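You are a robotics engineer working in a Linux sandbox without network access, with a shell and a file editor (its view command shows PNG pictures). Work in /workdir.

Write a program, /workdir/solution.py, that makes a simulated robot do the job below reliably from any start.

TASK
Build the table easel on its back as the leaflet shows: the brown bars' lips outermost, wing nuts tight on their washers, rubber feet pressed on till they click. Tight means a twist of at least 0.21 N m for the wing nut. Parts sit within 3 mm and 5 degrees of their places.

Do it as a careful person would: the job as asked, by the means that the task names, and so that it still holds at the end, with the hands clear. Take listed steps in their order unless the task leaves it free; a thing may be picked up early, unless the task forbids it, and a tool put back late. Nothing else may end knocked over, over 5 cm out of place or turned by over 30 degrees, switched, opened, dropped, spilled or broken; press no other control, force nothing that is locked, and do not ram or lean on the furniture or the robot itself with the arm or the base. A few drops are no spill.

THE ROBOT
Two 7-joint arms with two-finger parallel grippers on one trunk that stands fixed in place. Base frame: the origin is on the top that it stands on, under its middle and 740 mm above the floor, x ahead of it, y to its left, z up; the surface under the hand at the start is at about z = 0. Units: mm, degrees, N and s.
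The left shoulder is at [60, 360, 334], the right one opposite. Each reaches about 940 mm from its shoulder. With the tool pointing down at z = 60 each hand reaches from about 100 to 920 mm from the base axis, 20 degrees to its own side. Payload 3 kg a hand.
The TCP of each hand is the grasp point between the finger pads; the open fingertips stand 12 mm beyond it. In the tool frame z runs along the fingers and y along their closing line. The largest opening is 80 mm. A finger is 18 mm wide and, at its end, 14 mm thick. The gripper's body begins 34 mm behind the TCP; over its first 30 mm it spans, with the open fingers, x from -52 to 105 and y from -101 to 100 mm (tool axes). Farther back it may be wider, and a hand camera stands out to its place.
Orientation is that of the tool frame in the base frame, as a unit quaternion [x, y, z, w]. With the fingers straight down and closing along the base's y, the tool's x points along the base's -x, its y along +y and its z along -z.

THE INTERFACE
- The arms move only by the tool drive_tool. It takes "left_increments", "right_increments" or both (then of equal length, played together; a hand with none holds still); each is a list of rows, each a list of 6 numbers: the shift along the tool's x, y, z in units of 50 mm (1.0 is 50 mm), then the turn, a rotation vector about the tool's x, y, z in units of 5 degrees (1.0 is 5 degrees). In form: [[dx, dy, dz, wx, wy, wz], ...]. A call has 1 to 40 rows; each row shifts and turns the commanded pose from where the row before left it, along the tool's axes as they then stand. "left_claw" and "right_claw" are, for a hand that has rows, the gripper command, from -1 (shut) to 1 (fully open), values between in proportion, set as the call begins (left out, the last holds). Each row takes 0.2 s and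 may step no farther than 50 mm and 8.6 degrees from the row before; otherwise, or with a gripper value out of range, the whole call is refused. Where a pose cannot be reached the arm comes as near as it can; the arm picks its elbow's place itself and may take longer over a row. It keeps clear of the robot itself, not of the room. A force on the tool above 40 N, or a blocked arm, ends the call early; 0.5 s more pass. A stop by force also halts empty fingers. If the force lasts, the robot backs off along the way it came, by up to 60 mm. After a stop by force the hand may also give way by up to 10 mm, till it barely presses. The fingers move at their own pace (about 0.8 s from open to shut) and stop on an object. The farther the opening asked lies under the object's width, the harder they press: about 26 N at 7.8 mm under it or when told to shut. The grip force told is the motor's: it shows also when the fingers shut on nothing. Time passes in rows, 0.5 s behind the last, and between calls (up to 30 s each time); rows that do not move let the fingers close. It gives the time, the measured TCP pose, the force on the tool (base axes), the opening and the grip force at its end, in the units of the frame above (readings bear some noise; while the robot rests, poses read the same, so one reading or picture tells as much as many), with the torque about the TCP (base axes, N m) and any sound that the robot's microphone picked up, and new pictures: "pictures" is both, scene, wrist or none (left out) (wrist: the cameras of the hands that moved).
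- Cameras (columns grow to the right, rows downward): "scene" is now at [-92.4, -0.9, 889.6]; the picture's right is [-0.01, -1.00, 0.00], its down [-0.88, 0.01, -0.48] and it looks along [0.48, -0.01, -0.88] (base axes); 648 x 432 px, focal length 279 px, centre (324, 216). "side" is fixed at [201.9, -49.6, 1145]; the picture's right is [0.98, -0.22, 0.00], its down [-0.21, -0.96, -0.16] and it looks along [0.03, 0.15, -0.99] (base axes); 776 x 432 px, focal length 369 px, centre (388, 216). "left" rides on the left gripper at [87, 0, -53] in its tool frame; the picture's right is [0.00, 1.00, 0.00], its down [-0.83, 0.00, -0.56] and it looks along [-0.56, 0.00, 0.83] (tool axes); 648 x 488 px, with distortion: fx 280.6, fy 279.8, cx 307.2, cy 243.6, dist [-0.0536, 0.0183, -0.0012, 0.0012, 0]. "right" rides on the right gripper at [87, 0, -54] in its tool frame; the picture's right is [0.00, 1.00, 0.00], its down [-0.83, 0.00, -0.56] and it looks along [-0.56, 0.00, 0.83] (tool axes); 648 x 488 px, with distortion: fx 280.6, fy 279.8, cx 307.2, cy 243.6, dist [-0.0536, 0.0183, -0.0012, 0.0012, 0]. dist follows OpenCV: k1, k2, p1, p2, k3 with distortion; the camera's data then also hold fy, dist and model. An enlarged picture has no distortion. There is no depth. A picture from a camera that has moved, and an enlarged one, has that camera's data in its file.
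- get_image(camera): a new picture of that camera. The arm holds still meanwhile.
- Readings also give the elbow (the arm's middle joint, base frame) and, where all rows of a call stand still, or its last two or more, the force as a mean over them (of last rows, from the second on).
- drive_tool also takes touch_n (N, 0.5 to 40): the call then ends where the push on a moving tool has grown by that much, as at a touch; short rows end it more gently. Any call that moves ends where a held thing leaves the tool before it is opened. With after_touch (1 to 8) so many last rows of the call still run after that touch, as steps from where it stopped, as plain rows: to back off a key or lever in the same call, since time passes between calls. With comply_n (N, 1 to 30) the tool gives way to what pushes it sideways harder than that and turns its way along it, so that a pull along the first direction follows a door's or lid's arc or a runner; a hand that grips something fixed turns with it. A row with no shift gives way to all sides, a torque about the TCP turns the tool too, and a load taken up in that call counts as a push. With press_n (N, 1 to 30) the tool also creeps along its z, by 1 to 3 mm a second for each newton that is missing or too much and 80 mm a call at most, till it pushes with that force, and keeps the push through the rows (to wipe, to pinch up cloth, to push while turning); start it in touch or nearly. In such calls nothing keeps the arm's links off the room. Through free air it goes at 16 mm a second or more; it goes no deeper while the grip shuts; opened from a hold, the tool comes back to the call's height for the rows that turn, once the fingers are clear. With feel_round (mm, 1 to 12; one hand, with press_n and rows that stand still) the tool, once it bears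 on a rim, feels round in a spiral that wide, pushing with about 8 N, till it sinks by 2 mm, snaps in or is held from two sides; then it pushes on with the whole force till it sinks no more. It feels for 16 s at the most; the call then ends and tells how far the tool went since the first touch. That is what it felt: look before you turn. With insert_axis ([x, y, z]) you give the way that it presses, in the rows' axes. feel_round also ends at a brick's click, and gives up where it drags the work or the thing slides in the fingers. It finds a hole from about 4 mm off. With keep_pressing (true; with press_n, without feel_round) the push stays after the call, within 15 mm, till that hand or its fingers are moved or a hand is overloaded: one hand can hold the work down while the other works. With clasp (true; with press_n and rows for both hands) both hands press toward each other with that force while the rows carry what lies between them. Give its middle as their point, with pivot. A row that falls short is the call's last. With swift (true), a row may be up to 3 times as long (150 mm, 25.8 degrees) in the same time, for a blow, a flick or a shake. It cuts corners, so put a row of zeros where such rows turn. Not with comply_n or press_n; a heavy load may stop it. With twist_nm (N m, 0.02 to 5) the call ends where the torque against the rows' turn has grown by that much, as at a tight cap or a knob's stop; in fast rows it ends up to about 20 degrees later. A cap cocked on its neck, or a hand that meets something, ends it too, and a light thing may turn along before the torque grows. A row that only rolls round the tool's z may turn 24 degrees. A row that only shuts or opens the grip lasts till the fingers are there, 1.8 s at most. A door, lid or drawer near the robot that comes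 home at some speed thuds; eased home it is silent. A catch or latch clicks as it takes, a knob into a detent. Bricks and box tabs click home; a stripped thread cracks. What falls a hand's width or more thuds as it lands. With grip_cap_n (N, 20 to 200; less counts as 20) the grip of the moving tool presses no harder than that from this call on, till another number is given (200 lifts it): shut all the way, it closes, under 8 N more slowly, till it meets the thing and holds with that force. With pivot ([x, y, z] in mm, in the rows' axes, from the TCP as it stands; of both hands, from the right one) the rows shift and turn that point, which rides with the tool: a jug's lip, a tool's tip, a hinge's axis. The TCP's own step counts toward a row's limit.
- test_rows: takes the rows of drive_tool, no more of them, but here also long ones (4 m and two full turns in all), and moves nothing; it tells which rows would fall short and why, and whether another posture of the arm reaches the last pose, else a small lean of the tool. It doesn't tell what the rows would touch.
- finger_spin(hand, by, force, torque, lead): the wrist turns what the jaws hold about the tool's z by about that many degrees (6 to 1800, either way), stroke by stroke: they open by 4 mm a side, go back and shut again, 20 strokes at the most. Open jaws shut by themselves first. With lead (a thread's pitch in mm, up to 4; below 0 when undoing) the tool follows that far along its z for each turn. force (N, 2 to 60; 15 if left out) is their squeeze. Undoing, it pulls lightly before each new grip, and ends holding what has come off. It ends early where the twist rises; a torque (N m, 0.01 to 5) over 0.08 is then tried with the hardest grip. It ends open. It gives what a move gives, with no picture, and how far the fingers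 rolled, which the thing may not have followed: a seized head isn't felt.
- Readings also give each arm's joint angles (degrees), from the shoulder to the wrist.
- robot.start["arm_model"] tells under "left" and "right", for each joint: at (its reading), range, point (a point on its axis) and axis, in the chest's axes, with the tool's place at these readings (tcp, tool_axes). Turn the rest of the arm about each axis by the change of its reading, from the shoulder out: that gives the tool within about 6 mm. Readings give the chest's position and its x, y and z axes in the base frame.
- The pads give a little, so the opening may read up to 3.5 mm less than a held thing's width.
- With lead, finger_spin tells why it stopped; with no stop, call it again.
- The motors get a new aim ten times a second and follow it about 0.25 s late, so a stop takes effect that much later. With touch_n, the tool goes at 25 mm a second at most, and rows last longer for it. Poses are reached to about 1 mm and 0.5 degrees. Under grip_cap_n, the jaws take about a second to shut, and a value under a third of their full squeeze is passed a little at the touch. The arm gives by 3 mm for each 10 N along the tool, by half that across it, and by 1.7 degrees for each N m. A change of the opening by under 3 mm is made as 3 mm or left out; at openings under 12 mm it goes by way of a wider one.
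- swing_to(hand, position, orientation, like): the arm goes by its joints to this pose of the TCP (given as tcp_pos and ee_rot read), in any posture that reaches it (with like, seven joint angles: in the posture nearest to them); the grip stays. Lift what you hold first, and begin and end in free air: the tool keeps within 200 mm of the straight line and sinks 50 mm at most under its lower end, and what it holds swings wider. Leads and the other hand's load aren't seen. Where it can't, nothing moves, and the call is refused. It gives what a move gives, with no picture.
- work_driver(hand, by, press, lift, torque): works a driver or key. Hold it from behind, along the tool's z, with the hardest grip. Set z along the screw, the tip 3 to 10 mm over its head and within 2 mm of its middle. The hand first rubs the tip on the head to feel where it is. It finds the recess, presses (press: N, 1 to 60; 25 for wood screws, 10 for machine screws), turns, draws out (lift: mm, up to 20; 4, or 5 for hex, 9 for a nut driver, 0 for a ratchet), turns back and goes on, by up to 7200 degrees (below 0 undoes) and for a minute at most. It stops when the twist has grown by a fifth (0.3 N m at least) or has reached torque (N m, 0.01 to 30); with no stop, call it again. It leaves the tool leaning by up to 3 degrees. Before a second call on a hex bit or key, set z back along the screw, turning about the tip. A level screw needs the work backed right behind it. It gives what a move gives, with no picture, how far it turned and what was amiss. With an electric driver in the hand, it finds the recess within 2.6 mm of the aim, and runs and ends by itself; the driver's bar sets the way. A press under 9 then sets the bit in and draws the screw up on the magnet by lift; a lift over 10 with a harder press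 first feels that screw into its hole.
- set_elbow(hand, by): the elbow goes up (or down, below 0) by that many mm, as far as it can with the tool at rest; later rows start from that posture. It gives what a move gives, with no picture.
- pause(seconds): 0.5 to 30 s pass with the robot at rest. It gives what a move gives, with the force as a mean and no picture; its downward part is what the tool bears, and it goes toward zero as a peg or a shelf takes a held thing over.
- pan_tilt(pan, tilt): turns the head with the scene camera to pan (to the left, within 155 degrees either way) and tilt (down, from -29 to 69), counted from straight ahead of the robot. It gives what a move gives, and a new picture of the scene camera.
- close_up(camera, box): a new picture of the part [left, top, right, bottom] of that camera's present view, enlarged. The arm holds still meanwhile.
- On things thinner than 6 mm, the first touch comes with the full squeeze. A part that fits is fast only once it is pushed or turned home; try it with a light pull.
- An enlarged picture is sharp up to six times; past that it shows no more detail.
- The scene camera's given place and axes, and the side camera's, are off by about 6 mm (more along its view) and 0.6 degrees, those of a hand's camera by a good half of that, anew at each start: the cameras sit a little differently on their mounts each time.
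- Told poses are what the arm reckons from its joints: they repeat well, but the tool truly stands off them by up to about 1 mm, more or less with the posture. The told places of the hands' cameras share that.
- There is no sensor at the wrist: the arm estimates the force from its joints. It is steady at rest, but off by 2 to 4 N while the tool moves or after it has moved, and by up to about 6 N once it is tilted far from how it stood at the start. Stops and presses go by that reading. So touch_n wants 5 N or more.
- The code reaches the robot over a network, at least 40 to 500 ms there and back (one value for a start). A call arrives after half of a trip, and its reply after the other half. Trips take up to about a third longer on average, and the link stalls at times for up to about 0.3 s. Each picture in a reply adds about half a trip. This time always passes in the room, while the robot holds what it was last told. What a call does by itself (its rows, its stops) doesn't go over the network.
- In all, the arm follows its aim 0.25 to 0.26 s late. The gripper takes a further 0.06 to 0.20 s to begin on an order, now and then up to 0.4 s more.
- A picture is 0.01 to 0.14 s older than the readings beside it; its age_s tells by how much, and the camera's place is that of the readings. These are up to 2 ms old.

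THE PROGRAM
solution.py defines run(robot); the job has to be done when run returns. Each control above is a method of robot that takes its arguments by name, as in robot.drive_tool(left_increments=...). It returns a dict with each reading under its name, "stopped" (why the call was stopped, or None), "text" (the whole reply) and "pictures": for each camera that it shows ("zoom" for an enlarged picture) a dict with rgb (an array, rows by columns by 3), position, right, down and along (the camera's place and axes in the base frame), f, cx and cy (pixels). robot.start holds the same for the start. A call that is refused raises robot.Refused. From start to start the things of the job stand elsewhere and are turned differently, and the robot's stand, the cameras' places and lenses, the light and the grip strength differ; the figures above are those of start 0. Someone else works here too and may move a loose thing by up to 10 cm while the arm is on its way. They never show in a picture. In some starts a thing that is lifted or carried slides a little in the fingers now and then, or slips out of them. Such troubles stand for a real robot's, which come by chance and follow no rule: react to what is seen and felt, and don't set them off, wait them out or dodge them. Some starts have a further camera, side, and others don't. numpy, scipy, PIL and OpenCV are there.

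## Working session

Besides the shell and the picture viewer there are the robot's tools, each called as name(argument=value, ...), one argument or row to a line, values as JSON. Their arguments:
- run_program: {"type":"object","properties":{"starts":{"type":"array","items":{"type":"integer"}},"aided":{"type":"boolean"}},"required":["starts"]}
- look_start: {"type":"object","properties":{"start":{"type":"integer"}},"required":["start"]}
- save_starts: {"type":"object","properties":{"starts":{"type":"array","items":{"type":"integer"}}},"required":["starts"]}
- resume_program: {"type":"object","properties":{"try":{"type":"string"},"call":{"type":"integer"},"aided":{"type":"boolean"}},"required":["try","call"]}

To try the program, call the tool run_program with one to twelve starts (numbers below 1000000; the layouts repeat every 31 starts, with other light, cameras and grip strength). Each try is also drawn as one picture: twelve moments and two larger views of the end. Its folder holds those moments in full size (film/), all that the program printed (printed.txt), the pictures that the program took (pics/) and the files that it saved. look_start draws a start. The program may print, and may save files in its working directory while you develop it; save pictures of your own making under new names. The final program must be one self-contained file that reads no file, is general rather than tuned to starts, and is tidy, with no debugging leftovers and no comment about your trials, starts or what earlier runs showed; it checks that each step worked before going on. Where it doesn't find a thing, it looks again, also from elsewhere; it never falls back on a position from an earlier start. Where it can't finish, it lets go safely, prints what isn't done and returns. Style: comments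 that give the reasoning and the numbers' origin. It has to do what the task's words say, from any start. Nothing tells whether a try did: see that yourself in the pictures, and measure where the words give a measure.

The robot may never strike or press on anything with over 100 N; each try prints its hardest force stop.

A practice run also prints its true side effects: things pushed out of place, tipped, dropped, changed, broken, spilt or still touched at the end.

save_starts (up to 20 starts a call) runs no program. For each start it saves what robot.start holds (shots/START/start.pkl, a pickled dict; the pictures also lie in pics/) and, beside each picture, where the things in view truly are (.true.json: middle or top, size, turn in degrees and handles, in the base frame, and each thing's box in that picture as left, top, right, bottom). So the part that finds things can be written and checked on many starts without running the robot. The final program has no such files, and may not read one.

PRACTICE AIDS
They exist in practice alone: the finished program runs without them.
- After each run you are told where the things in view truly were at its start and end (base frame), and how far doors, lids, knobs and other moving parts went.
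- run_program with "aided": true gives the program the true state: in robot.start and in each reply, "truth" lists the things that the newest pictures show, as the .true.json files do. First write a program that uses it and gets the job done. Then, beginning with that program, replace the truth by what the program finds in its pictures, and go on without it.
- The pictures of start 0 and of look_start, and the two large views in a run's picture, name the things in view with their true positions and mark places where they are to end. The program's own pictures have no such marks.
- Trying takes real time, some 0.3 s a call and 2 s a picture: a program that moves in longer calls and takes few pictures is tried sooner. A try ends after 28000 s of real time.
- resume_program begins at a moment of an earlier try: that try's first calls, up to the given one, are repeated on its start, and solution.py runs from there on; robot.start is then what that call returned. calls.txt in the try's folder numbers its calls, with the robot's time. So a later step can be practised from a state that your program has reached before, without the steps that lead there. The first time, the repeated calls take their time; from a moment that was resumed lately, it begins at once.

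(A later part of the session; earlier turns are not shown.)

```bash
cd /workdir && cat src/h_grasp.py src/j_job.py
```

```text
# ---------------------------------------------------------------- grasps

# held is the part's pose in the tool frame; width is the opening that the fingers should stop at.
Grasp = namedtuple("Grasp", "tool held opening width cost")
# Close to the table the hand can tilt this far before its camera or its body touches.
TILT_RANGE = (-36, 55)
TILTS = (0, 20, -20, 36, -36, 54)
# Where each piece of wood may be taken, along its x and nearest to its balance first, and its width there.
WOOD_GRIPS = {"frame": ((0, -25, 25), 22), "mast": ((20, 60, -20, 100, -60), 20), "leg": ((0, -35, 35, -70, 70), 18),
              "ledge": ((0, 30, -30, 62, -62), 24), "bar": ((0, 20, -20), 24)}


def tip_depth(tilt):
    """How far the fingertips' lowest corner is under the TCP."""
    return 12 * np.cos(np.radians(tilt)) + 9 * abs(np.sin(np.radians(tilt)))


def pinch(point, tips, yaw, tilt):
    """The tool over point, with the fingertips' lowest corner at the height tips.

    Past a tilt of 37 degrees that corner would lie ahead of the point, so the tool stands back.
    """
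    back = max(0, 12 * np.sin(np.radians(tilt)) - 9 * np.cos(np.radians(tilt)))
    return flat(*point[:2], tips + tip_depth(tilt), yaw) @ down((-back, 0, 0), 0, tilt)


def squared_to(T, tool):
    """The pose of a round part, turned about its own axis so that its y lies along the closing line."""
    return T @ turn("z", heading(T[:3, :3].T @ tool[:3, 1]) - 90)


def pinches(part):
    """(tool, the part's pose, width, cost) for each way to take a part as it lies."""
    T, floor = part.T, carry(part.T, part.shape.corners)[:, 2].min()
    if part.kind in WOOD:
        spots, width = WOOD_GRIPS[part.kind]
        for (rank, x), yaw, tilt in itertools.product(enumerate(spots), (0, 180), TILTS):
            yield T @ pinch((x, 0), 2, yaw, tilt), T, width, 0.4 * rank + (tilt / 22) ** 2
    elif part.kind == "washer":
        # The fingers close along the row of perches, and reach 3 mm under the washer if there is room.
        perched = floor > BOARD_TOP + 4
        for yaw, tilt in itertools.product(range(0, 360, 30), (0, 12, -12, 24, -24, 36, -36) if perched else (0,)):
            tool = pinch(part.middle, floor - (3 + abs(tilt) / 12) * perched, heading(T[:, 0]) + yaw, tilt)
            yield tool, squared_to(T, tool), 17, 2 * abs(np.cos(np.radians(yaw))) * perched + abs(tilt) / 8
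    elif part.kind == "nut" and abs(T[2, 1]) < 0.55:
        # By the boss, with the wings between the pads.
        boss = carry(T, (0, 0, NUT_BOSS / 2))
        for side, tilt in itertools.product((90, -90), TILTS):
            tool = pinch(boss, max(boss[2] - 2, floor + 1), heading(T[:, 1]) + side, tilt)
            yield tool, T, 12, np.degrees(np.arccos(np.clip(-tool[:3, 2] @ T[:3, 2], -1, 1))) / 10
    elif part.kind == "nut":
        # A nut on its side is taken by the wings' tips, with the fingers square to the wings.
        for tilt in (-28, -36, -20):
            yield pinch(carry(T, (0, 0, 13)), floor, heading(T[:, 2]), tilt), T, 31, abs(tilt + 28) / 8
    elif 45 < lean(T) < 135:
        # A lying foot: the pads stay 4 mm behind its mouth, so as to stay off the leg's shoulder.
        for tilt in TILTS:
            ahead = 9 * np.cos(np.radians(tilt)) + 12 * max(np.sin(np.radians(tilt)), 0)
            tool = pinch(carry(T, (0, 0, 4 + ahead)), floor + 2, heading(-T[:, 2]), tilt)
            yield tool, squared_to(T, tool), 16, abs(tilt - 30) / 20
    else:
        # A standing foot is taken with the hand tilted fully one way, so that it lies level at full tilt the other way.
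        for yaw, tilt in itertools.product(range(0, 360, 30), TILTS):
            tool = pinch(part.middle, floor + 4.5, yaw, tilt)
            yield tool, squared_to(T, tool), 16, abs(tilt) / 40


def grasps(part):
    """The ways to take a part, plainest first; with the fingers well open, or barely where it is cramped."""
    found = [Grasp(tool, inv(tool) @ T, width + room, width, cost + extra)
             for tool, T, width, cost in pinches(part) for room, extra in ((16, 0), (9, 1.5))]
    return sorted(found, key=lambda grasp: grasp.cost)


@lru_cache(None)
def sample_loads(kind):
    """How a part that lies in its plain way will sit in the hand, to plan for steps ahead."""
    if kind is None:
        return [None]
    part = Part(kind, SHAPES[kind], shift(z=PERCH_TOP * (kind == "washer")))
    tilts = (-36, 54) if kind == "foot" else (0, 0) if kind in WOOD else (0,)
    found = [grasp for grasp in grasps(part) if grasp.opening > grasp.width + 10]
    return [part.at([grasp.held for grasp in found if abs(grasp.tool[2, 0] - np.sin(np.radians(tilt))) < 0.01][index * (tilt == 0)])
            for index, tilt in enumerate(tilts)]


def landing(load, T):
    """The tool's pose that sets its load down as at T, as nearly as the hand can tilt; None if the load would topple."""
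    wanted = T @ inv(load.T)
    yaw = heading(wanted[:, 1]) + 90
    along = flat(0, 0, 0, yaw)[:3, 0]
    tilt = np.clip(np.degrees(np.arctan2(wanted[:3, 2] @ along, -wanted[2, 2])), *TILT_RANGE)
    tool = down((0, 0, 0), yaw, tilt)
    part = load.at(tool @ load.T)
    # A nut rights itself from 47 degrees, where its weight passes over the boss's rim.
    if norm(untwist(inv(T) @ part.T)[3:]) > (40 if load.kind == "nut" else 12):
        return None
    lowest = min(carry(part.T, part.shape.corners)[:, 2].min(), -tip_depth(tilt))
    return shift(*(load.at(T).middle - part.middle)[:2], -lowest) @ tool


Pick = namedtuple("Pick", "part grasp plan cost")


class Handler:
    """Takes parts up and sets them down, with whichever hand can."""

    def __init__(self, link, bench):
        self.arms, self.bench = link.arms, bench

    def picks(self, part, useful=lambda hand, load: True, space=None):
        """The picks that there is room for and that an arm can reach, plainest first."""
        space, tried = space or self.bench.space(), []
        for grasp in grasps(part):
            if any(tool is grasp.tool for tool in tried) or not space.takes(raised(grasp.tool, 1), grasp.opening):
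                continue
            tried.append(grasp.tool)
            # From the hover the camera sees the part past the fingertips; a lowered camera needs more height.
            hover = raised(grasp.tool, 100 if part.kind in WOOD or grasp.tool[2, 0] < -0.1 else 52)
            for hand in sorted(HANDS, key=lambda hand: norm(SHOULDER[hand] - part.middle)):
                plan = useful(hand, part.at(grasp.held)) and space.plan(hand, [hover, grasp.tool])
                if plan:
                    yield Pick(part, grasp, plan, grasp.cost + plan.cost)

    def close_on(self, arm, tool, width):
        """Lower the open fingers to tool and shut them on something of that width."""
        arm.go(raised(tool, 30))
        # Where the fingertips have to go right down to the table, they feel for it.
        skim = carry(tool, hand_points(0))[:, 2].min() < self.bench.room.height(tool[:3, 3]) + 0.8
        arm.sink(raised(tool, -4 * skim), 7, 4)
        if arm.pose[2, 3] > tool[2, 3] + 2.5:
            raise Trouble("something was in the fingers' way", tool[:3, 3])
        if skim:
            arm.aim = arm.pose
            arm.rise(0.5)
        arm.grip(0)
        note("grip", arm.opening, width, (arm.pose - tool)[:3, 3])  #DBG
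        if abs(arm.opening - width) > 3.5:
            raise Trouble("the fingers did not close on the part as they should", tool[:3, 3])

    def take(self, pick):
        """Carry out a pick; gives the arm, with the part lifted."""
        part, arm = pick.part, self.arms[pick.plan.hand]
        arm.travel(self.bench.space(), pick.plan)
        arm.grip(pick.grasp.opening)
        self.bench.locate(arm, part)
        grasp = min((grasp for grasp in grasps(part) if grasp.opening == pick.grasp.opening), default=None,
                    key=lambda grasp: norm(untwist(inv(pick.grasp.tool) @ grasp.tool)))
        if not grasp or norm(untwist(inv(pick.grasp.tool) @ grasp.tool)) > 20 or not self.bench.space().takes(raised(grasp.tool, 1), grasp.opening):
            raise Trouble(f"the {part.kind} lies otherwise than it seemed")
        self.close_on(arm, grasp.tool, grasp.width)
        # The fingers centre and square the part; only the tool's misses along x and z remain.
        miss = (inv(arm.pose) @ grasp.tool)[:3, 3]
        arm.load = part.at(shift(miss[0], 0, miss[2]) @ grasp.held)
        self.bench.parts.remove(part)
        arm.go(raised(arm.aim, 20), step=8)
        arm.go(at_least(arm.aim, LOW), step=20)
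        return arm

    def hold(self, frame, plan):
        """Grip one of the easel's sticks at the plan's last pose, and stay there."""
        arm, grip = self.arms[plan.hand], inv(frame.T) @ plan.poses[-1]
        arm.travel(self.bench.space(), plan)
        arm.grip(34)
        self.bench.locate(arm, frame)
        self.close_on(arm, frame.T @ grip, 18.5)
        arm.anchored = True
        return arm

    def drop_plan(self, space, hand, load, T):
        tool = landing(load, T)
        if tool is not None and space.takes(raised(tool, 1), 50):
            return space.plan(hand, [at_least(raised(tool, 40), LOW), tool])
        return None

    def set_down(self, arm, plan, T):
        arm.travel(self.bench.space(), plan)
        tool, load = plan.poses[-1], arm.load
        arm.go(raised(tool, 36))
        arm.sink(raised(tool, -4), 5 if load.kind != "frame" else 7, 4)
        if arm.pose[2, 3] > tool[2, 3] + 8:
            raise Trouble("something lay where a part was to be set down", tool[:3, 3])
        arm.aim = arm.pose
        arm.let_go()
        self.bench.parts.append(load.at(T))
        arm.go(at_least(raised(arm.aim, 40), LOW), step=15)

    def free_poses(self, part, near):
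        """Poses on the mat with room for a part and the fingers round it, nearest to a point first."""
        space = self.bench.space(part)
        ring = np.vstack([part.shape.cloud * (1, 1, 0) + step for step in lathe([(28, 0)], sides=8)])
        rests = [np.eye(4)] + [turn("y", 87), turn("y", -87)] * (part.kind == "foot")
        spots = np.array(list(itertools.product(range(210, 470, 40), range(-800, 600, 40))))
        for spot_xy in spots[norm(spots - near[:2]).argsort()]:
            for yaw, rest in itertools.product(range(0, 360, 45), rests):
                T = flat(*spot_xy, 0, yaw)
                if self.bench.on_table(carry(T, ring)) and space.headroom(T, ring)[0] >= 0:
                    yield T @ part.shape.resting(rest)

    def move(self, part, poses, wanted=lambda T: True):
        """Move a part to the first of these poses that is wanted and that a hand can bring it to. Tells whether it did."""
        space = self.bench.space(part)
        picks = list(itertools.islice(self.picks(part, lambda hand, load: any(
            landing(load, load.shape.resting(rest)) is not None for rest in RESTS[part.kind][:2 if part.kind == "foot" else 1])), 10))
        for T in poses if picks else ():
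            plans = ((pick, self.drop_plan(space, pick.plan.hand, part.at(pick.grasp.held), T)) for pick in picks)
            pick, plan = next(((pick, plan) for pick, plan in plans if plan), (None, None))
            if plan and wanted(T):
                note("move", part.kind, pick.plan.hand, T[:3, 3], heading(T[:, 0]))  #DBG
                arm = self.take(pick)
                self.set_down(arm, self.drop_plan(space, arm.hand, arm.load, T) or plan, T)
                return True
        return False

    def put_aside(self, arm):
        """Set down whatever an arm carries, at the nearest free spot."""
        space = self.bench.space()
        for T in itertools.islice(self.free_poses(arm.load, arm.aim[:3, 3]), 400):
            plan = self.drop_plan(space, arm.hand, arm.load, T)
            if plan:
                return self.set_down(arm, plan, T)
        raise Trouble("there was no room to set a part down")


# ---------------------------------------------------------------- the job

def label(hand, load):
    """A key that is the same where a part sits alike in the same hand."""
    return hand, None if load is None else (load.T.round(1) + 0.0).tobytes()


def plain_offers(kind):
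    """As Job.offers, for a part that has first been set down where it is easily taken."""
    return [list(itertools.product(HANDS, sample_loads(kind)))]


class Job(Handler):
    def __init__(self, robot):
        link = Link(robot)
        super().__init__(link, Bench(link))
        self.done = 0           # how many of the steps are
        self.tries = 0          # how often the next one has failed

    def find(self, kind):
        """The loose parts of a kind, the surest first; if none is known, the whole table is looked over again."""
        if not self.bench.of_kind(kind):
            self.bench.survey()
        parts = self.bench.of_kind(kind)
        if not parts:
            raise Trouble(f"no {kind} is to be seen")
        return [part for part in parts if part.score > SURE] or sorted(parts, key=lambda part: -part.score)

    @property
    def frame(self):
        return self.find("frame")[0]

    def site(self, index=None, F=None, without=()):
        """The room as it will be at a step, with the easel at F."""
        index, F = self.done if index is None else index, self.frame.T if F is None else F
        used_up = {step.kind for step in STEPS[self.done:index + 1]} - {step.kind for step in STEPS[index + 1:]}
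        loose = self.bench.space(*without, *[part for part in self.bench.parts if part.kind in used_up | {"frame"}])
        return Site(F, loose, loose.plus(easel(index).at(F)))

    def offers(self, kind):
        """For each loose part of a kind, the plainest ways in which it can sit in a hand, as (hand, load)."""
        step, space, found = next(step for step in STEPS if step.kind == kind), self.bench.space(self.frame), []
        for part in self.find(kind) if self.bench.of_kind(kind) else ():
            picks = {}
            for pick in self.picks(part, lambda hand, load: step.suits(load) and label(hand, load) not in picks, space):
                picks[label(pick.plan.hand, part.at(pick.grasp.held))] = pick
                if len(picks) == 5:
                    break
            found.append([(pick.plan.hand, part.at(pick.grasp.held)) for pick in picks.values()
                          if pick.cost < min(pick.cost for pick in picks.values()) + 2.5] or plain_offers(kind)[0])
        return found or plain_offers(kind)

    def lasts(self, F, most, limit, offers, quorum):
        """How many of the coming steps, up to most, can be done with the easel at F and no more awkwardly than limit.

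        quorum is all or any: with which of the parts that are on offer a step has to be possible.
        """
        def able(hand, load):
            if label(hand, load) not in known:
                way = step.way(site, hand, load)
                known[label(hand, load)] = way and max(plan.cost for plan in way if plan) < limit
            return known[label(hand, load)]

        for count, step in enumerate(STEPS[self.done:self.done + most]):
            site, known = self.site(self.done + count, F), {}
            if not quorum(any(itertools.starmap(able, offer)) for offer in offers(step.kind)):
                return count
        return most

    def workplaces(self):
        """Free poses for the easel, from the middle of the strip that both arms reach outward."""
        space, shape, yaw_now = self.bench.space(self.frame), easel(self.done), heading(self.frame.T[:, 0])
        outline = np.vstack([shape.cloud[::3] * (1, 1, 0) + step for step in lathe([(12, 0)], sides=4)])
        spots = sorted(itertools.product(range(200, 480, 25), range(-600, 440, 40), range(0, 360, 30)),
                       key=lambda s: abs(s[0] - 305) / 60 + abs(s[1]) / 100 + abs(wrap(s[2] - yaw_now)) / 200)
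        # The finished easel must leave room for a hand at each small part that still has to be taken up.
        middle = shift(350)
        finished = Space().plus(easel(len(STEPS)).at(middle), 6)
        tools = [[pick.grasp.tool for pick in itertools.islice(self.picks(part, space=space), 8)]
                 for part in self.bench.parts if part.kind in ("washer", "nut", "foot")]
        for x, y, yaw in spots:
            T = flat(x, y, 0, yaw)
            if (space.headroom(T, outline)[0] >= 0 and self.bench.on_table(carry(T, outline))
                    and all(any(finished.takes(middle @ inv(T) @ raised(tool, 1), 30) for tool in some) for some in tools if some)):
                yield T

    def make_room(self, stuck):
        """Move the easel, if the work is stuck or cannot go on where it lies, to where the most steps can be done."""
        step, left, now = STEPS[self.done], len(STEPS) - self.done, self.frame.T
        stage = sum(other.stage == step.stage for other in STEPS[self.done:])
        # Before a stage begins all of it should be possible; later the next step will do.
        wanted = stage if STEPS[self.done - 1].stage != step.stage else 1
        offers = lru_cache(None)(self.offers)
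        here = self.lasts(now, wanted, 5, offers, all if step.kind == "washer" else any)
        if here == wanted and not stuck:
            return
        least = 0 if stuck else here
        for limit, *terms in ((2.5, offers, all), (4.5, offers, any), (MOST_AWKWARD, offers, any), (MOST_AWKWARD, plain_offers, any)):
            places, best = [], least
            for F in itertools.islice(self.workplaces(), 400):
                count = self.lasts(F, left, limit, *terms) if norm(untwist(inv(now) @ F)) > 25 else 0
                if count > max(best - 2, least):
                    # It will be set down a few mm off, and that must not matter.
                    for off in (4, -4):
                        count = self.lasts(shift(off, off) @ F, count, limit + 1, *terms)
                    places += [(count, F)] * (count > least)
                    best = max(best, count)
                if best >= min(left, stage + 6) or sum(count >= stage for count, _ in places) > 5:
                    break
            if self.move(self.frame, [F for _, F in sorted(places, key=lambda place: -place[0])]) or here:
                return
        raise Trouble("no place was found for the easel")

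    def whim(self):
        """A random addition to a plan's cost, so that a step that keeps failing is tried in other ways."""
        return CHANCE.random() * 2 * max(self.tries - 1, 0)

    def deliveries(self, step, part):
        """(pick, way) for the picks after which the same hand can do the step."""
        site, ways = self.site(without=[part]), {}

        def way(hand, load):
            if label(hand, load) not in ways:
                ways[label(hand, load)] = step.way(site, hand, load)
            return ways[label(hand, load)]

        return ((pick, way(pick.plan.hand, part.at(pick.grasp.held))) for pick in self.picks(part, way))

    def fetch(self, step):
        """Take up a part for the step, and give the way to do it. A part that lies badly is first set down better."""
        for _ in range(3):
            goal = carry(self.frame.T, np.mean(next(iter(step.adds.values()))[0][0], 0))
            parts = sorted(self.find(step.kind), key=lambda part: norm(part.middle - goal))
            for part in parts:
                options = list(itertools.islice(self.deliveries(step, part), 4))
                if options:
                    pick, way = min(options, key=lambda o: o[0].cost + o[1].plan.cost + self.whim())
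                    note("fetch", step.name, pick.plan.hand, part.middle, "costs %.1f %.1f %.1f" % (pick.grasp.cost, pick.plan.cost, way.plan.cost))  #DBG
                    self.take(pick)
                    return way
            if not any(self.move(part, itertools.islice(self.free_poses(part, (goal + part.middle) / 2 + (80, 0, 0)), 600),
                                 lambda T: any(self.deliveries(step, part.at(T)))) for part in parts):
                self.make_room(True)
        raise Trouble(f"no {step.kind} could be reached")

    def recover(self, trouble):
        """Get both hands empty and up, and look again where things may have changed."""
        for arm in self.arms.values():
            arm.aim, arm.anchored = arm.pose, False
            if arm.load is None and arm.aim[2, 3] < LOW:
                arm.let_go(8)
            if arm.aim[2, 3] < LOW + 14:
                with suppress(Trouble):     # as far as it gets will do
                    arm.go(at_least(arm.aim, LOW + 14), step=10)
        for arm in self.arms.values():
            if arm.load is not None:
                self.put_aside(arm)
        if trouble.point is not None:
            self.bench.search(trouble.point)

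    def do(self, step):
        self.make_room(self.tries == 4)     # a step that has failed so often is tried in another place
        if step.kind:
            way = self.fetch(step)
        else:
            ways = [step.way(self.site(), hand, None) for hand in HANDS]
            way = min(filter(None, ways), key=lambda way: way.plan.cost + way.holder.cost + self.whim())
        step.carry_out(self, way)
        self.done += 1
        self.frame.shape = self.bench.shapes["frame"] = easel(self.done)

    def build(self):
        """Do the steps in order. Each gets eight tries; gives the trouble that stopped the work, if one did."""
        trouble = None
        while self.done < len(STEPS) and self.tries < 8:
            try:
                if trouble:
                    self.recover(trouble)
                if self.bench.table is None:
                    self.bench.survey()
                note("STEP", STEPS[self.done].name)  #DBG
                self.do(STEPS[self.done])
                trouble, self.tries = None, 0
            except Trouble as caught:
                note("TROUBLE", caught)  #DBG
                trouble, self.tries = caught, self.tries + 1
        return trouble

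    def stand_back(self):
        for action in (lambda: self.recover(Trouble("")), *[lambda a=arm: a.park(self.bench.space()) for arm in self.arms.values()]):
            try:
                action()
            except Trouble as trouble:
                print(f"While standing back, {trouble}.")


def run(robot):
    job = Job(robot)
    trouble = job.build()
    job.stand_back()
    if trouble:
        print(f"Stopped because {trouble}. Not done:", ", ".join(step.name for step in STEPS[job.done:]))
    else:
        print("The easel is built.")
    note("RESULT", job.done, len(STEPS), trouble)  #DBG
```

```bash
cd /workdir && cat src/i_steps.py
```

```text
# ---------------------------------------------------------------- the leaflet's steps

# The easel's pose, the room without the easel, and the room with it.
Site = namedtuple("Site", "F loose space")
Way = namedtuple("Way", "plan holder")      # the working hand's plan, and that of the hand that holds the easel
LEGS = [flat(*(a + b) / 2, FRAME_TOP, heading(b - a)) for a, b in zip(STUDS[:2], STUDS[2:])]
NUT_SEAT = BAR_TOP + WASHER_THICK
NUT_START = STUD_TOP - 4.4                  # a nut sinks this far before the thread begins


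def plainest(plans):
    """The first plan in a plain posture, or else the least awkward one."""
    best = None
    for plan in filter(None, plans):
        best = min(best or plan, plan, key=lambda plan: plan.cost)
        if best.cost < 1:
            break
    return best


def holder_for(site, plan, spots):
    """A plan for the other hand to grip the easel at one of these spots while plan is carried out."""
    hand = OTHER[plan.hand]
    found = []
    for tilt, spot_pose, yaw in itertools.product(TILTS, spots, (0, 180)):
        tool = site.F @ spot_pose @ pinch((0, 0), -1, yaw, tilt)
        holder = site.space.takes(tool, 34) and site.space.plan(hand, [raised(tool, 56), tool], beside=plan.path[-1])
        if holder:
            # The arms' true postures stray from the planned ones, so room between them counts for much.
            apart = arms_apart(plan.hand, plan.path, holder.path[-1])
            if apart > 52:
                found.append(holder._replace(cost=holder.cost + max(0, 90 - apart) / 25))
                if found[-1].cost < 1:
                    break
    return plainest(found)


def measure_load(arm, view, give, reaches, slides):
    """How the load truly sits in the fingers, and the support for that; slides are the slips to reckon with."""
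    view.hide(None)
    expected = view.tool @ arm.load.T  #DBG

    def fitted(slip):
        T = view.tool @ twist(slip) @ arm.load.T
        return fit(view, arm.load.shape, T, np.array(give, float), reaches, T[:3, :3])

    best = fitted(np.zeros(6))
    if best[1] < 0.7:
        # Among many tries one fits a little better by chance, so a slide has to fit clearly better.
        slid = max(map(fitted, slides), key=lambda find: find[1])
        best = slid if slid[1] > best[1] + 0.2 else best
    note("in hand", arm.load.kind, untwist(inv(expected) @ best[0]), "%.2f" % best[1])  #DBG
    tag(view, "in hand", kind=arm.load.kind, T0=expected, T1=best[0], score=best[1])  #DBG
    return inv(view.tool) @ best[0], best[1]


class Lay:
    """Lay a stick or a bar over its two pins."""
    stage = "wood"
    SLIDES = [(x, 0, z, 0, pitch, 0) for pitch in (0, 3, -3, 7, -7, 12, -12) for x in (0, 6, -6) for z in (0, 3)]

    def __init__(self, name, kind, place):
        self.name, self.kind, self.place = name, kind, place
        self.drop = (DOWEL_TOP if kind == "mast" else STUD_TOP) - place[2, 3]
        self.hover = STUD_TOP + 22 - place[2, 3]
        self.adds = {name: list(zip(SHAPES[kind].at(place), SHAPES[kind].inks))}

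    def suits(self, load):
        return True

    def way(self, site, hand, load):
        T = site.F @ self.place
        tool = T @ inv(load.T)
        if site.loose.headroom(T, load.shape.cloud)[0] > 3 and site.space.takes(tool, 38):
            plan = site.space.plan(hand, [raised(tool, self.hover), tool])
            return plan and Way(plan, None)
        return None

    def carry_out(self, job, way):
        arm, frame = job.arms[way.plan.hand], job.frame
        arm.travel(job.bench.space(), way.plan)
        # A hole clears its pin by 0.55 mm, and the pin's chamfer adds 1 mm; later tries are nudged by as much.
        for nudge in ((0, 0), (0, 0), (1.3, 0), (-1.3, 0), (0, 1.3), (0, -1.3)):
            view = arm.look(carry(arm.pose, (30, 0, 0)), 300)
            held, support = measure_load(arm, view, (10, 3, 1, 1, 1.5, 2), (3, 1.5, 0.8, 0.5), self.SLIDES)
            if support > 0.4:
                arm.load.T = held
            view.hide(arm.load)
            job.bench.locate(arm, frame, view)
            tool = frame.T @ self.place @ shift(*nudge) @ inv(arm.load.T)
            arm.go(raised(tool, self.hover - 8))
            arm.centre(raised(tool, self.drop + 2.5))
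            arm.sink(raised(arm.aim, -self.drop - 6), 6, 3)
            note("left to go", arm.pose[2, 3] - tool[2, 3])  #DBG
            if arm.pose[2, 3] < tool[2, 3] + 2.2:
                break
            arm.go(raised(tool, self.hover), step=10)
        else:
            raise Trouble(f"the {self.name} would not go over its pins")
        load, arm.aim = arm.load, arm.pose
        arm.let_go()
        arm.go(raised(tool, 85), step=20)
        place = frame.T @ self.place
        view = arm.look(carry(place, load.shape.middle), load.shape.radius + 15)
        T, support = fit(view, load.shape, place, np.array([1.5, 1.5, 1, 0.5, 1, 1]), (3, 1.5, 0.8), place[:3, :3])
        off = norm(carry(T, load.shape.corners) - carry(place, load.shape.corners)).max()
        note("laid", self.name, untwist(inv(place) @ T), "%.1f %.2f" % (off, support))  #DBG
        tag(view, "laid", kind=self.kind, T0=place, T1=T, score=support)  #DBG
        if support < 0.4 or off > 5:
            job.bench.parts.append(load.at(T))
            raise Trouble(f"the {self.name} did not stay in its place")


def sight_stud(job, arm, stud):
    """Where a stud's axis meets the table, from a close look."""
    for _ in range(2):
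        T = shift(*carry(job.frame.T, (*stud, 0)))
        view = arm.look(T[:3, 3] + (0, 0, 45), 14)
        S, support = fit(view, SHAPES["stud"], T, np.array([10, 10, 0, 0, 0, 0.0]), (3, 2, 1, 0.6))
        note("stud", (S - T)[:2, 3], "%.2f" % support)  #DBG
        tag(view, "stud", kind="stud", T0=T, T1=S, score=support)  #DBG
        if support > 0.6:
            return S[:3, 3]
        job.bench.locate(arm, job.frame)
    return carry(job.frame.T, (*stud, 0))


class Thread:
    """Put a washer or a nut on its stud."""
    SLIDES = [(x, 0, z, 0, pitch, 0) for pitch in (0, 15, -15) for x in (0, 2.5, -2.5) for z in (0, 2.5)]

    def __init__(self, kind, index):
        self.name, self.kind, self.stud = f"{kind} {index + 1}", kind, STUDS[index]
        self.stage = "washers" if kind == "washer" else self.name
        self.rest = BAR_TOP if kind == "washer" else NUT_START
        radius, height = (9, WASHER_THICK) if kind == "washer" else (16.5, 18)
        self.adds = {self.name: [(lathe([(radius, self.rest), (radius, self.rest + height)], shift(*self.stud), 12), None)]}
        self.yaw = 0.0          # how the part was put on, against the frame

    def suits(self, load):
        """Whether the part can stand upright with the hand tilted by no more than 60 degrees."""
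        return load.T[2, 2] < -0.5

    def way(self, site, hand, load):
        def plan(yaw):
            tool = site.F @ flat(*self.stud, STUD_TOP, yaw) @ inv(load.T)
            lowest = raised(tool, max(self.rest - STUD_TOP, BAR_TOP + 1.5 - carry(tool, hand_points(0))[:, 2].min()))
            return site.space.takes(lowest, 28) and site.space.plan(hand, [raised(tool, 44), lowest])

        # Fingers that close across the bar are farthest from its lip.
        best = plainest(plan(yaw) for yaw in (90, 270, 60, 120, 240, 300, 30, 150, 210, 330, 0, 180))
        return best and Way(best, None)

    def slid(self, arm):
        """Look at the part in the fingers; tells whether it has slid, and if so takes that down."""
        view = arm.look(carry(arm.pose @ arm.load.T, arm.load.shape.middle), arm.load.shape.radius + 8)
        held, support = measure_load(arm, view, (3, 1, 0.7, 2, 5, 10 * (self.kind == "nut")), (2, 1, 0.6), self.SLIDES)
        # What the pick told is surer than this slanting view: its error is that of the stud's sighting, and cancels.
        change = untwist(inv(arm.load.T) @ held)
        slid = support > 0.45 and (norm(change[:3]) > 2 or norm(change[3:5]) > 7)
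        if slid:
            arm.load.T = held
        return slid

    def put_on(self, job, arm):
        """Lower the part over its stud; tells whether it went on."""
        top = sight_stud(job, arm, self.stud) + (0, 0, STUD_TOP)
        tool = flat(*top, heading((arm.aim @ arm.load.T)[:, 0])) @ inv(arm.load.T)
        deep = min(STUD_TOP - self.rest, carry(tool, hand_points(0))[:, 2].min() - BAR_TOP)

        def depth():
            return tool[2, 3] - arm.pose[2, 3]

        arm.go(raised(tool, 12))
        arm.centre(raised(tool, 2.5))
        arm.sink(raised(arm.aim, -deep - 5), 7, 1.5)
        note("depth", depth(), deep)  #DBG
        if 1.3 < depth() < 0.6 * deep:      # past the chamfer, and only rubbing
            arm.sink(raised(arm.aim, depth() - deep - 3), 7, 1.5)
            note("depth", depth(), deep)  #DBG
        if depth() < 0.6 * deep:
            arm.aim = arm.pose
            arm.feel_in((0, 0, -1))
            note("felt", (tool - arm.pose)[:3, 3])  #DBG
        arm.aim = arm.pose
        # A washer that has tipped in the fingers goes down just as far, but beside its stud.
        return depth() > 0.6 * deep and not (self.kind == "washer" and self.slid(arm))

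    def carry_out(self, job, way):
        arm = job.arms[way.plan.hand]
        for _ in range(4):
            arm.travel(job.bench.space(), way.plan)
            if self.slid(arm):
                way = self.way(job.site(), arm.hand, arm.load)
                if not way:
                    raise Trouble(f"the {self.name} has slid too far in the fingers")
                arm.travel(job.bench.space(), way.plan)
            if self.put_on(job, arm):
                break
            arm.go(raised(arm.aim, 44), step=8)
        else:
            raise Trouble(f"the {self.name} would not go over its stud")
        released = arm.pose @ arm.load.T
        self.yaw = heading(released[:, 0]) - heading(job.frame.T[:, 0])
        arm.let_go(9)
        arm.go(raised(arm.aim, 46), step=12)
        if self.sight(arm, flat(*released[:2, 3], self.rest, heading(released[:, 0]))) is None:
            job.bench.locate(arm, job.frame)
            if self.sight(arm, job.frame.T @ flat(*self.stud, self.rest, self.yaw)) is None:
                raise Trouble(f"the {self.name} is not on its stud", released[:3, 3])

    def sight(self, arm, place):
        """The part's pose on its stud, if it is seen near that place."""
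        view = arm.look(place[:3, 3] + (0, 0, 5), 24)
        if self.kind == "washer":
            view.hiders += SHAPES["stud"].at(shift(*place[:2, 3]))
        T, best = None, 0.5
        for yaw in range(0, 180, 20 if self.kind == "nut" else 180):
            give = np.array([3, 3, 1.5, 0, 0, 20.0 * (self.kind == "nut")])
            found, support = fit(view, SHAPES[self.kind], place @ turn("z", yaw), give, (3, 2, 1, 0.6))
            if support > best:
                T, best = found, support
            if best > 0.8:
                break
        note("on stud", self.name, untwist(inv(place) @ T) if T is not None else None, "%.2f" % best)  #DBG
        tag(view, "on stud", kind=self.kind, T0=place, T1=T, score=best)  #DBG
        return T


class Tighten:
    """Run a nut down by half turns and tighten it, while the other hand holds the far end of the easel."""
    kind = None
    GRIP = 14           # the TCP over the nut's underside: the pads have the boss, and the wings between them

    def __init__(self, nut):
        self.name, self.stage, self.nut, self.stud = f"tightening {nut.name}", nut.stage, nut, nut.stud
        self.spots = [shift(150, 0, FRAME_TOP)] if self.stud[0] < 0 else [leg @ shift(-126) for leg in LEGS]
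        self.adds = {nut.name: [(lathe([(16.5, NUT_SEAT), (16.5, NUT_SEAT + 18)], shift(*self.stud), 12), None)]}
        self.bottom = NUT_START

    def strokes(self, site, hand, beside=None):
        """Plans for a half turn clockwise and the way back above the wings, from the middle of the wrist's range outward."""
        point = carry(site.F, (*self.stud, NUT_SEAT + self.GRIP))
        middle = heading(point - SHOULDER[hand]) + 180 + ZERO[hand][6]
        for yaw in middle + 90 + np.array([0, 30, -30, 55, -55]):
            poses = [down(point, yaw - turned) for turned in (0, 90, 180)]
            back = [raised(T, 36) for T in poses[::-1]]
            if site.loose.headroom(between(*poses[:2], 9, 15) + between(*poses[1:], 9, 15), hand_points(20)).min() > 0:
                plan = site.space.plan(hand, [back[-1], *poses, *back], 2, beside)
                if plan:
                    yield plan

    def way(self, site, hand, _):
        for plan in itertools.islice(self.strokes(site, hand), 3):
            holder = holder_for(site, plan, self.spots)
            if holder:
                return Way(plan, holder)
        return None

    def sight(self, job, arm):
        """The nut's pose on its stud."""
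        for _ in range(2):
            T = self.nut.sight(arm, job.frame.T @ flat(*self.stud, self.bottom, self.nut.yaw))
            if T is not None:
                return T
            job.bench.locate(arm, job.frame)
        raise Trouble(f"the {self.nut.name} was not made out on its stud")

    def stroke(self, arm, start, angle):
        """Grip the nut from above start, turn it by up to angle and let go. Tells whether it was tight."""
        arm.sink(start, 7, 5)
        if arm.pose[2, 3] > start[2, 3] + 3:
            raise Trouble("the fingers came down on a nut's wing")
        arm.grip(0)
        slack = arm.opening
        # Aiming 1.5 mm deeper presses with 4 N and follows the thread.
        pressed = raised(arm.aim, -1.5)
        stopped = arm.go(*[pressed @ turn("z", angle * share) for share in (0, 0.5, 1)], angle=23, twist_nm=0.5)
        # On a seated nut the pads slip round the boss till the wings wedge them apart: by 1.2 mm at 0.5 N m.
        wedged, loaded = arm.opening - slack, arm.read("wrist_torque")[2]
        arm.grip(max(18, arm.opening + 4))
        torque = abs(loaded - arm.read("wrist_torque")[2])
        note("stroke", round(angle), stopped, "slack %.1f wedged %.1f torque %.2f z %.1f" % (slack, wedged, torque, arm.pose[2, 3]))  #DBG
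        return (wedged > 0.8 or stopped is not None) and torque > 0.35

    def carry_out(self, job, way):
        holder = job.hold(job.frame, way.holder)
        arm = holder.other
        plan = max(self.strokes(job.site(), arm.hand, holder.q), default=None,
                   key=lambda plan: min(arms_apart(arm.hand, plan.path, holder.q), 90) / 25 - plan.cost)
        if not plan:
            raise Trouble("there was no room to turn a nut")
        arm.travel(job.bench.space(), plan)
        arm.grip(18)
        first, nut = heading(plan.poses[0][:, 0]), self.sight(job, arm)
        turned = (first - heading(nut[:, 0]) + 10) % 180 - 10       # where in the stroke the wings now stand
        for _ in range(22):
            start = down((*nut[:2, 3], self.bottom + self.GRIP), first - turned)
            back = wrap(heading(arm.aim[:, 0]) - first + 90) - 90 + turned
            above = at_least(arm.aim, start[2, 3] + 30)
            arm.go(*[above @ turn("z", back * share) for share in (0, 0, 0.5, 1)], step=15, angle=23)
            arm.go(raised(start, 26))
            tight = self.stroke(arm, start, 180 - turned)
            self.nut.yaw = heading(arm.pose[:, 0]) - heading(job.frame.T[:, 0])
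            self.bottom = max(self.bottom - (180 - turned) / 360, NUT_SEAT)     # the pitch is 1 mm
            turned = (first - heading(arm.pose[:, 0]) + 10) % 180 - 10
            if tight:
                break
        arm.go(raised(arm.aim, 36), step=15)
        seated = self.sight(job, arm)[2, 3] < NUT_SEAT + 3
        holder.let_go()
        holder.go(raised(holder.aim, 56), step=20)
        if not (tight and seated):
            raise Trouble(f"the {self.nut.name} did not come tight on its washer")


class Press:
    """Press a foot on its peg, while the other hand holds that leg."""
    kind = "foot"
    RUN = PEG_ROOT - PEG_TIP + 10       # the push starts 10 mm before the peg
    SLIDES = [(x, 0, z, 0, pitch, 0) for pitch in (0, 15, -15) for x in (0, 3, -3) for z in (0, 3)]

    def __init__(self, index):
        self.name = self.stage = f"foot {index + 1}"
        self.leg = LEGS[index]
        self.place = self.leg @ shift(PEG_ROOT, 0, PLY / 2) @ turn("y", -90)
        self.adds = {self.name: [(SHAPES["foot"].at(self.place)[0], None)]}

    def seated(self, F, load):
        return min((F @ self.place @ turn("z", flip) @ inv(load.T) for flip in (0, 180)), key=lambda tool: tool[2, 2])

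    def suits(self, load):
        """Whether the foot can lie level with the hand tilted by no more than 60 degrees."""
        return self.seated(np.eye(4), load)[2, 2] < -0.5

    def way(self, site, hand, load):
        tool, along = self.seated(site.F, load), (site.F @ self.leg)[:3, 0]
        start, end = shift(*-self.RUN * along) @ tool, shift(*10 * along) @ tool
        if self.suits(load) and site.space.takes(tool, 30) and site.space.takes(start, 30):
            plan = site.space.plan(hand, [raised(start, 60), start, end])
            holder = plan and holder_for(site, plan, [self.leg @ shift(x) for x in (40, 15, 55)])
            return holder and Way(plan, holder)
        return None

    def carry_out(self, job, way):
        arm, frame = job.arms[way.plan.hand], job.frame
        arm.travel(job.bench.space(), way.plan)
        arm.anchored = True
        holder = job.hold(frame, way.holder)
        leg = frame.T @ self.leg
        view = arm.look(carry(arm.pose @ arm.load.T, arm.load.shape.middle), 22)
        held, support = measure_load(arm, view, (0.7, 1, 3, 2, 5, 0), (2, 1, 0.6), self.SLIDES)
        change = untwist(inv(arm.load.T) @ held)
        if support > 0.45 and (norm(change[:3]) > 1.5 or norm(change[3:5]) > 6):
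            arm.load.T = held
        along = leg[:3, 0]
        arm.go(shift(*-self.RUN * along) @ self.seated(frame.T, arm.load), step=15)
        view = arm.look(carry(leg, (PEG_ROOT, 0, 6)), 35)
        T, support = fit(view, SHAPES["leg"], leg, np.array([3, 3, 0, 0, 0, 0.0]), (3, 2, 1, 0.6))
        note("peg", untwist(inv(leg) @ T), "%.2f" % support)  #DBG
        tag(view, "peg", kind="leg", T0=leg, T1=T, score=support)  #DBG
        tool = shift(*(T - leg)[:3, 3] * (support > 0.4)) @ self.seated(frame.T, arm.load)
        arm.centre(shift(*(7 - self.RUN) * along) @ tool, along)
        clicked = self.push(arm, tool, along)
        if clicked:
            arm.let_go()
        arm.go(shift(*-self.RUN * along) @ tool, step=8)
        arm.anchored = False
        holder.let_go()
        for hand in (holder, arm):
            hand.go(raised(hand.aim, 60), step=20)
        if not clicked:
            raise Trouble(f"the {self.name} did not click")

    @staticmethod
    def push(arm, tool, along):
        """Push the foot over the peg and home; tells whether it clicked."""
        def short():
            return (tool - arm.pose)[:3, 3] @ along

        arm.sink(shift(*14 * along) @ arm.aim, 6, 2)
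        note("short", short())  #DBG
        if short() > 8:
            arm.aim = arm.pose
            arm.feel_in(along)
            note("felt", short())  #DBG
            if short() > 8:
                return False
        # The push grows by about 5 N a step; such fits take 24 N at the most.
        before = arm.read("force")
        for _ in range(10):
            if "heard" in arm.link.reading["text"] or (before - arm.read("force")) @ along > 28:
                break
            arm.go(shift(*2.5 * along) @ arm.aim, step=1.3)
            note("push", round(short(), 1), (before - arm.read("force")) @ along, "heard" in arm.link.reading["text"])  #DBG
        clicked, arm.aim = "heard" in arm.link.reading["text"], arm.pose
        return clicked


NUTS = [Thread("nut", index) for index in range(4)]
STEPS = [Lay("mast", "mast", shift(z=FRAME_TOP)), Lay("first leg", "leg", LEGS[0]), Lay("second leg", "leg", LEGS[1]),
         # A bar's lip is on its +y side, and has to face away from the frame's middle.
         Lay("ledge", "ledge", flat(*DOWELS[0], FRAME_TOP + PLY, 90)), Lay("top bar", "bar", flat(*DOWELS[1], FRAME_TOP + PLY, -90)),
         *[Thread("washer", index) for index in range(4)], *[step for nut in NUTS for step in (nut, Tighten(nut))], Press(0), Press(1)]


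@lru_cache(None)
def easel(done):
    """The easel's shape once so many steps are done."""
    pieces = {"frame": list(zip(SHAPES["frame"].solids, SHAPES["frame"].inks))}
    for step in STEPS[:done]:
        pieces.update(step.adds)
    return Shape([solid for piece in pieces.values() for solid in piece])
```

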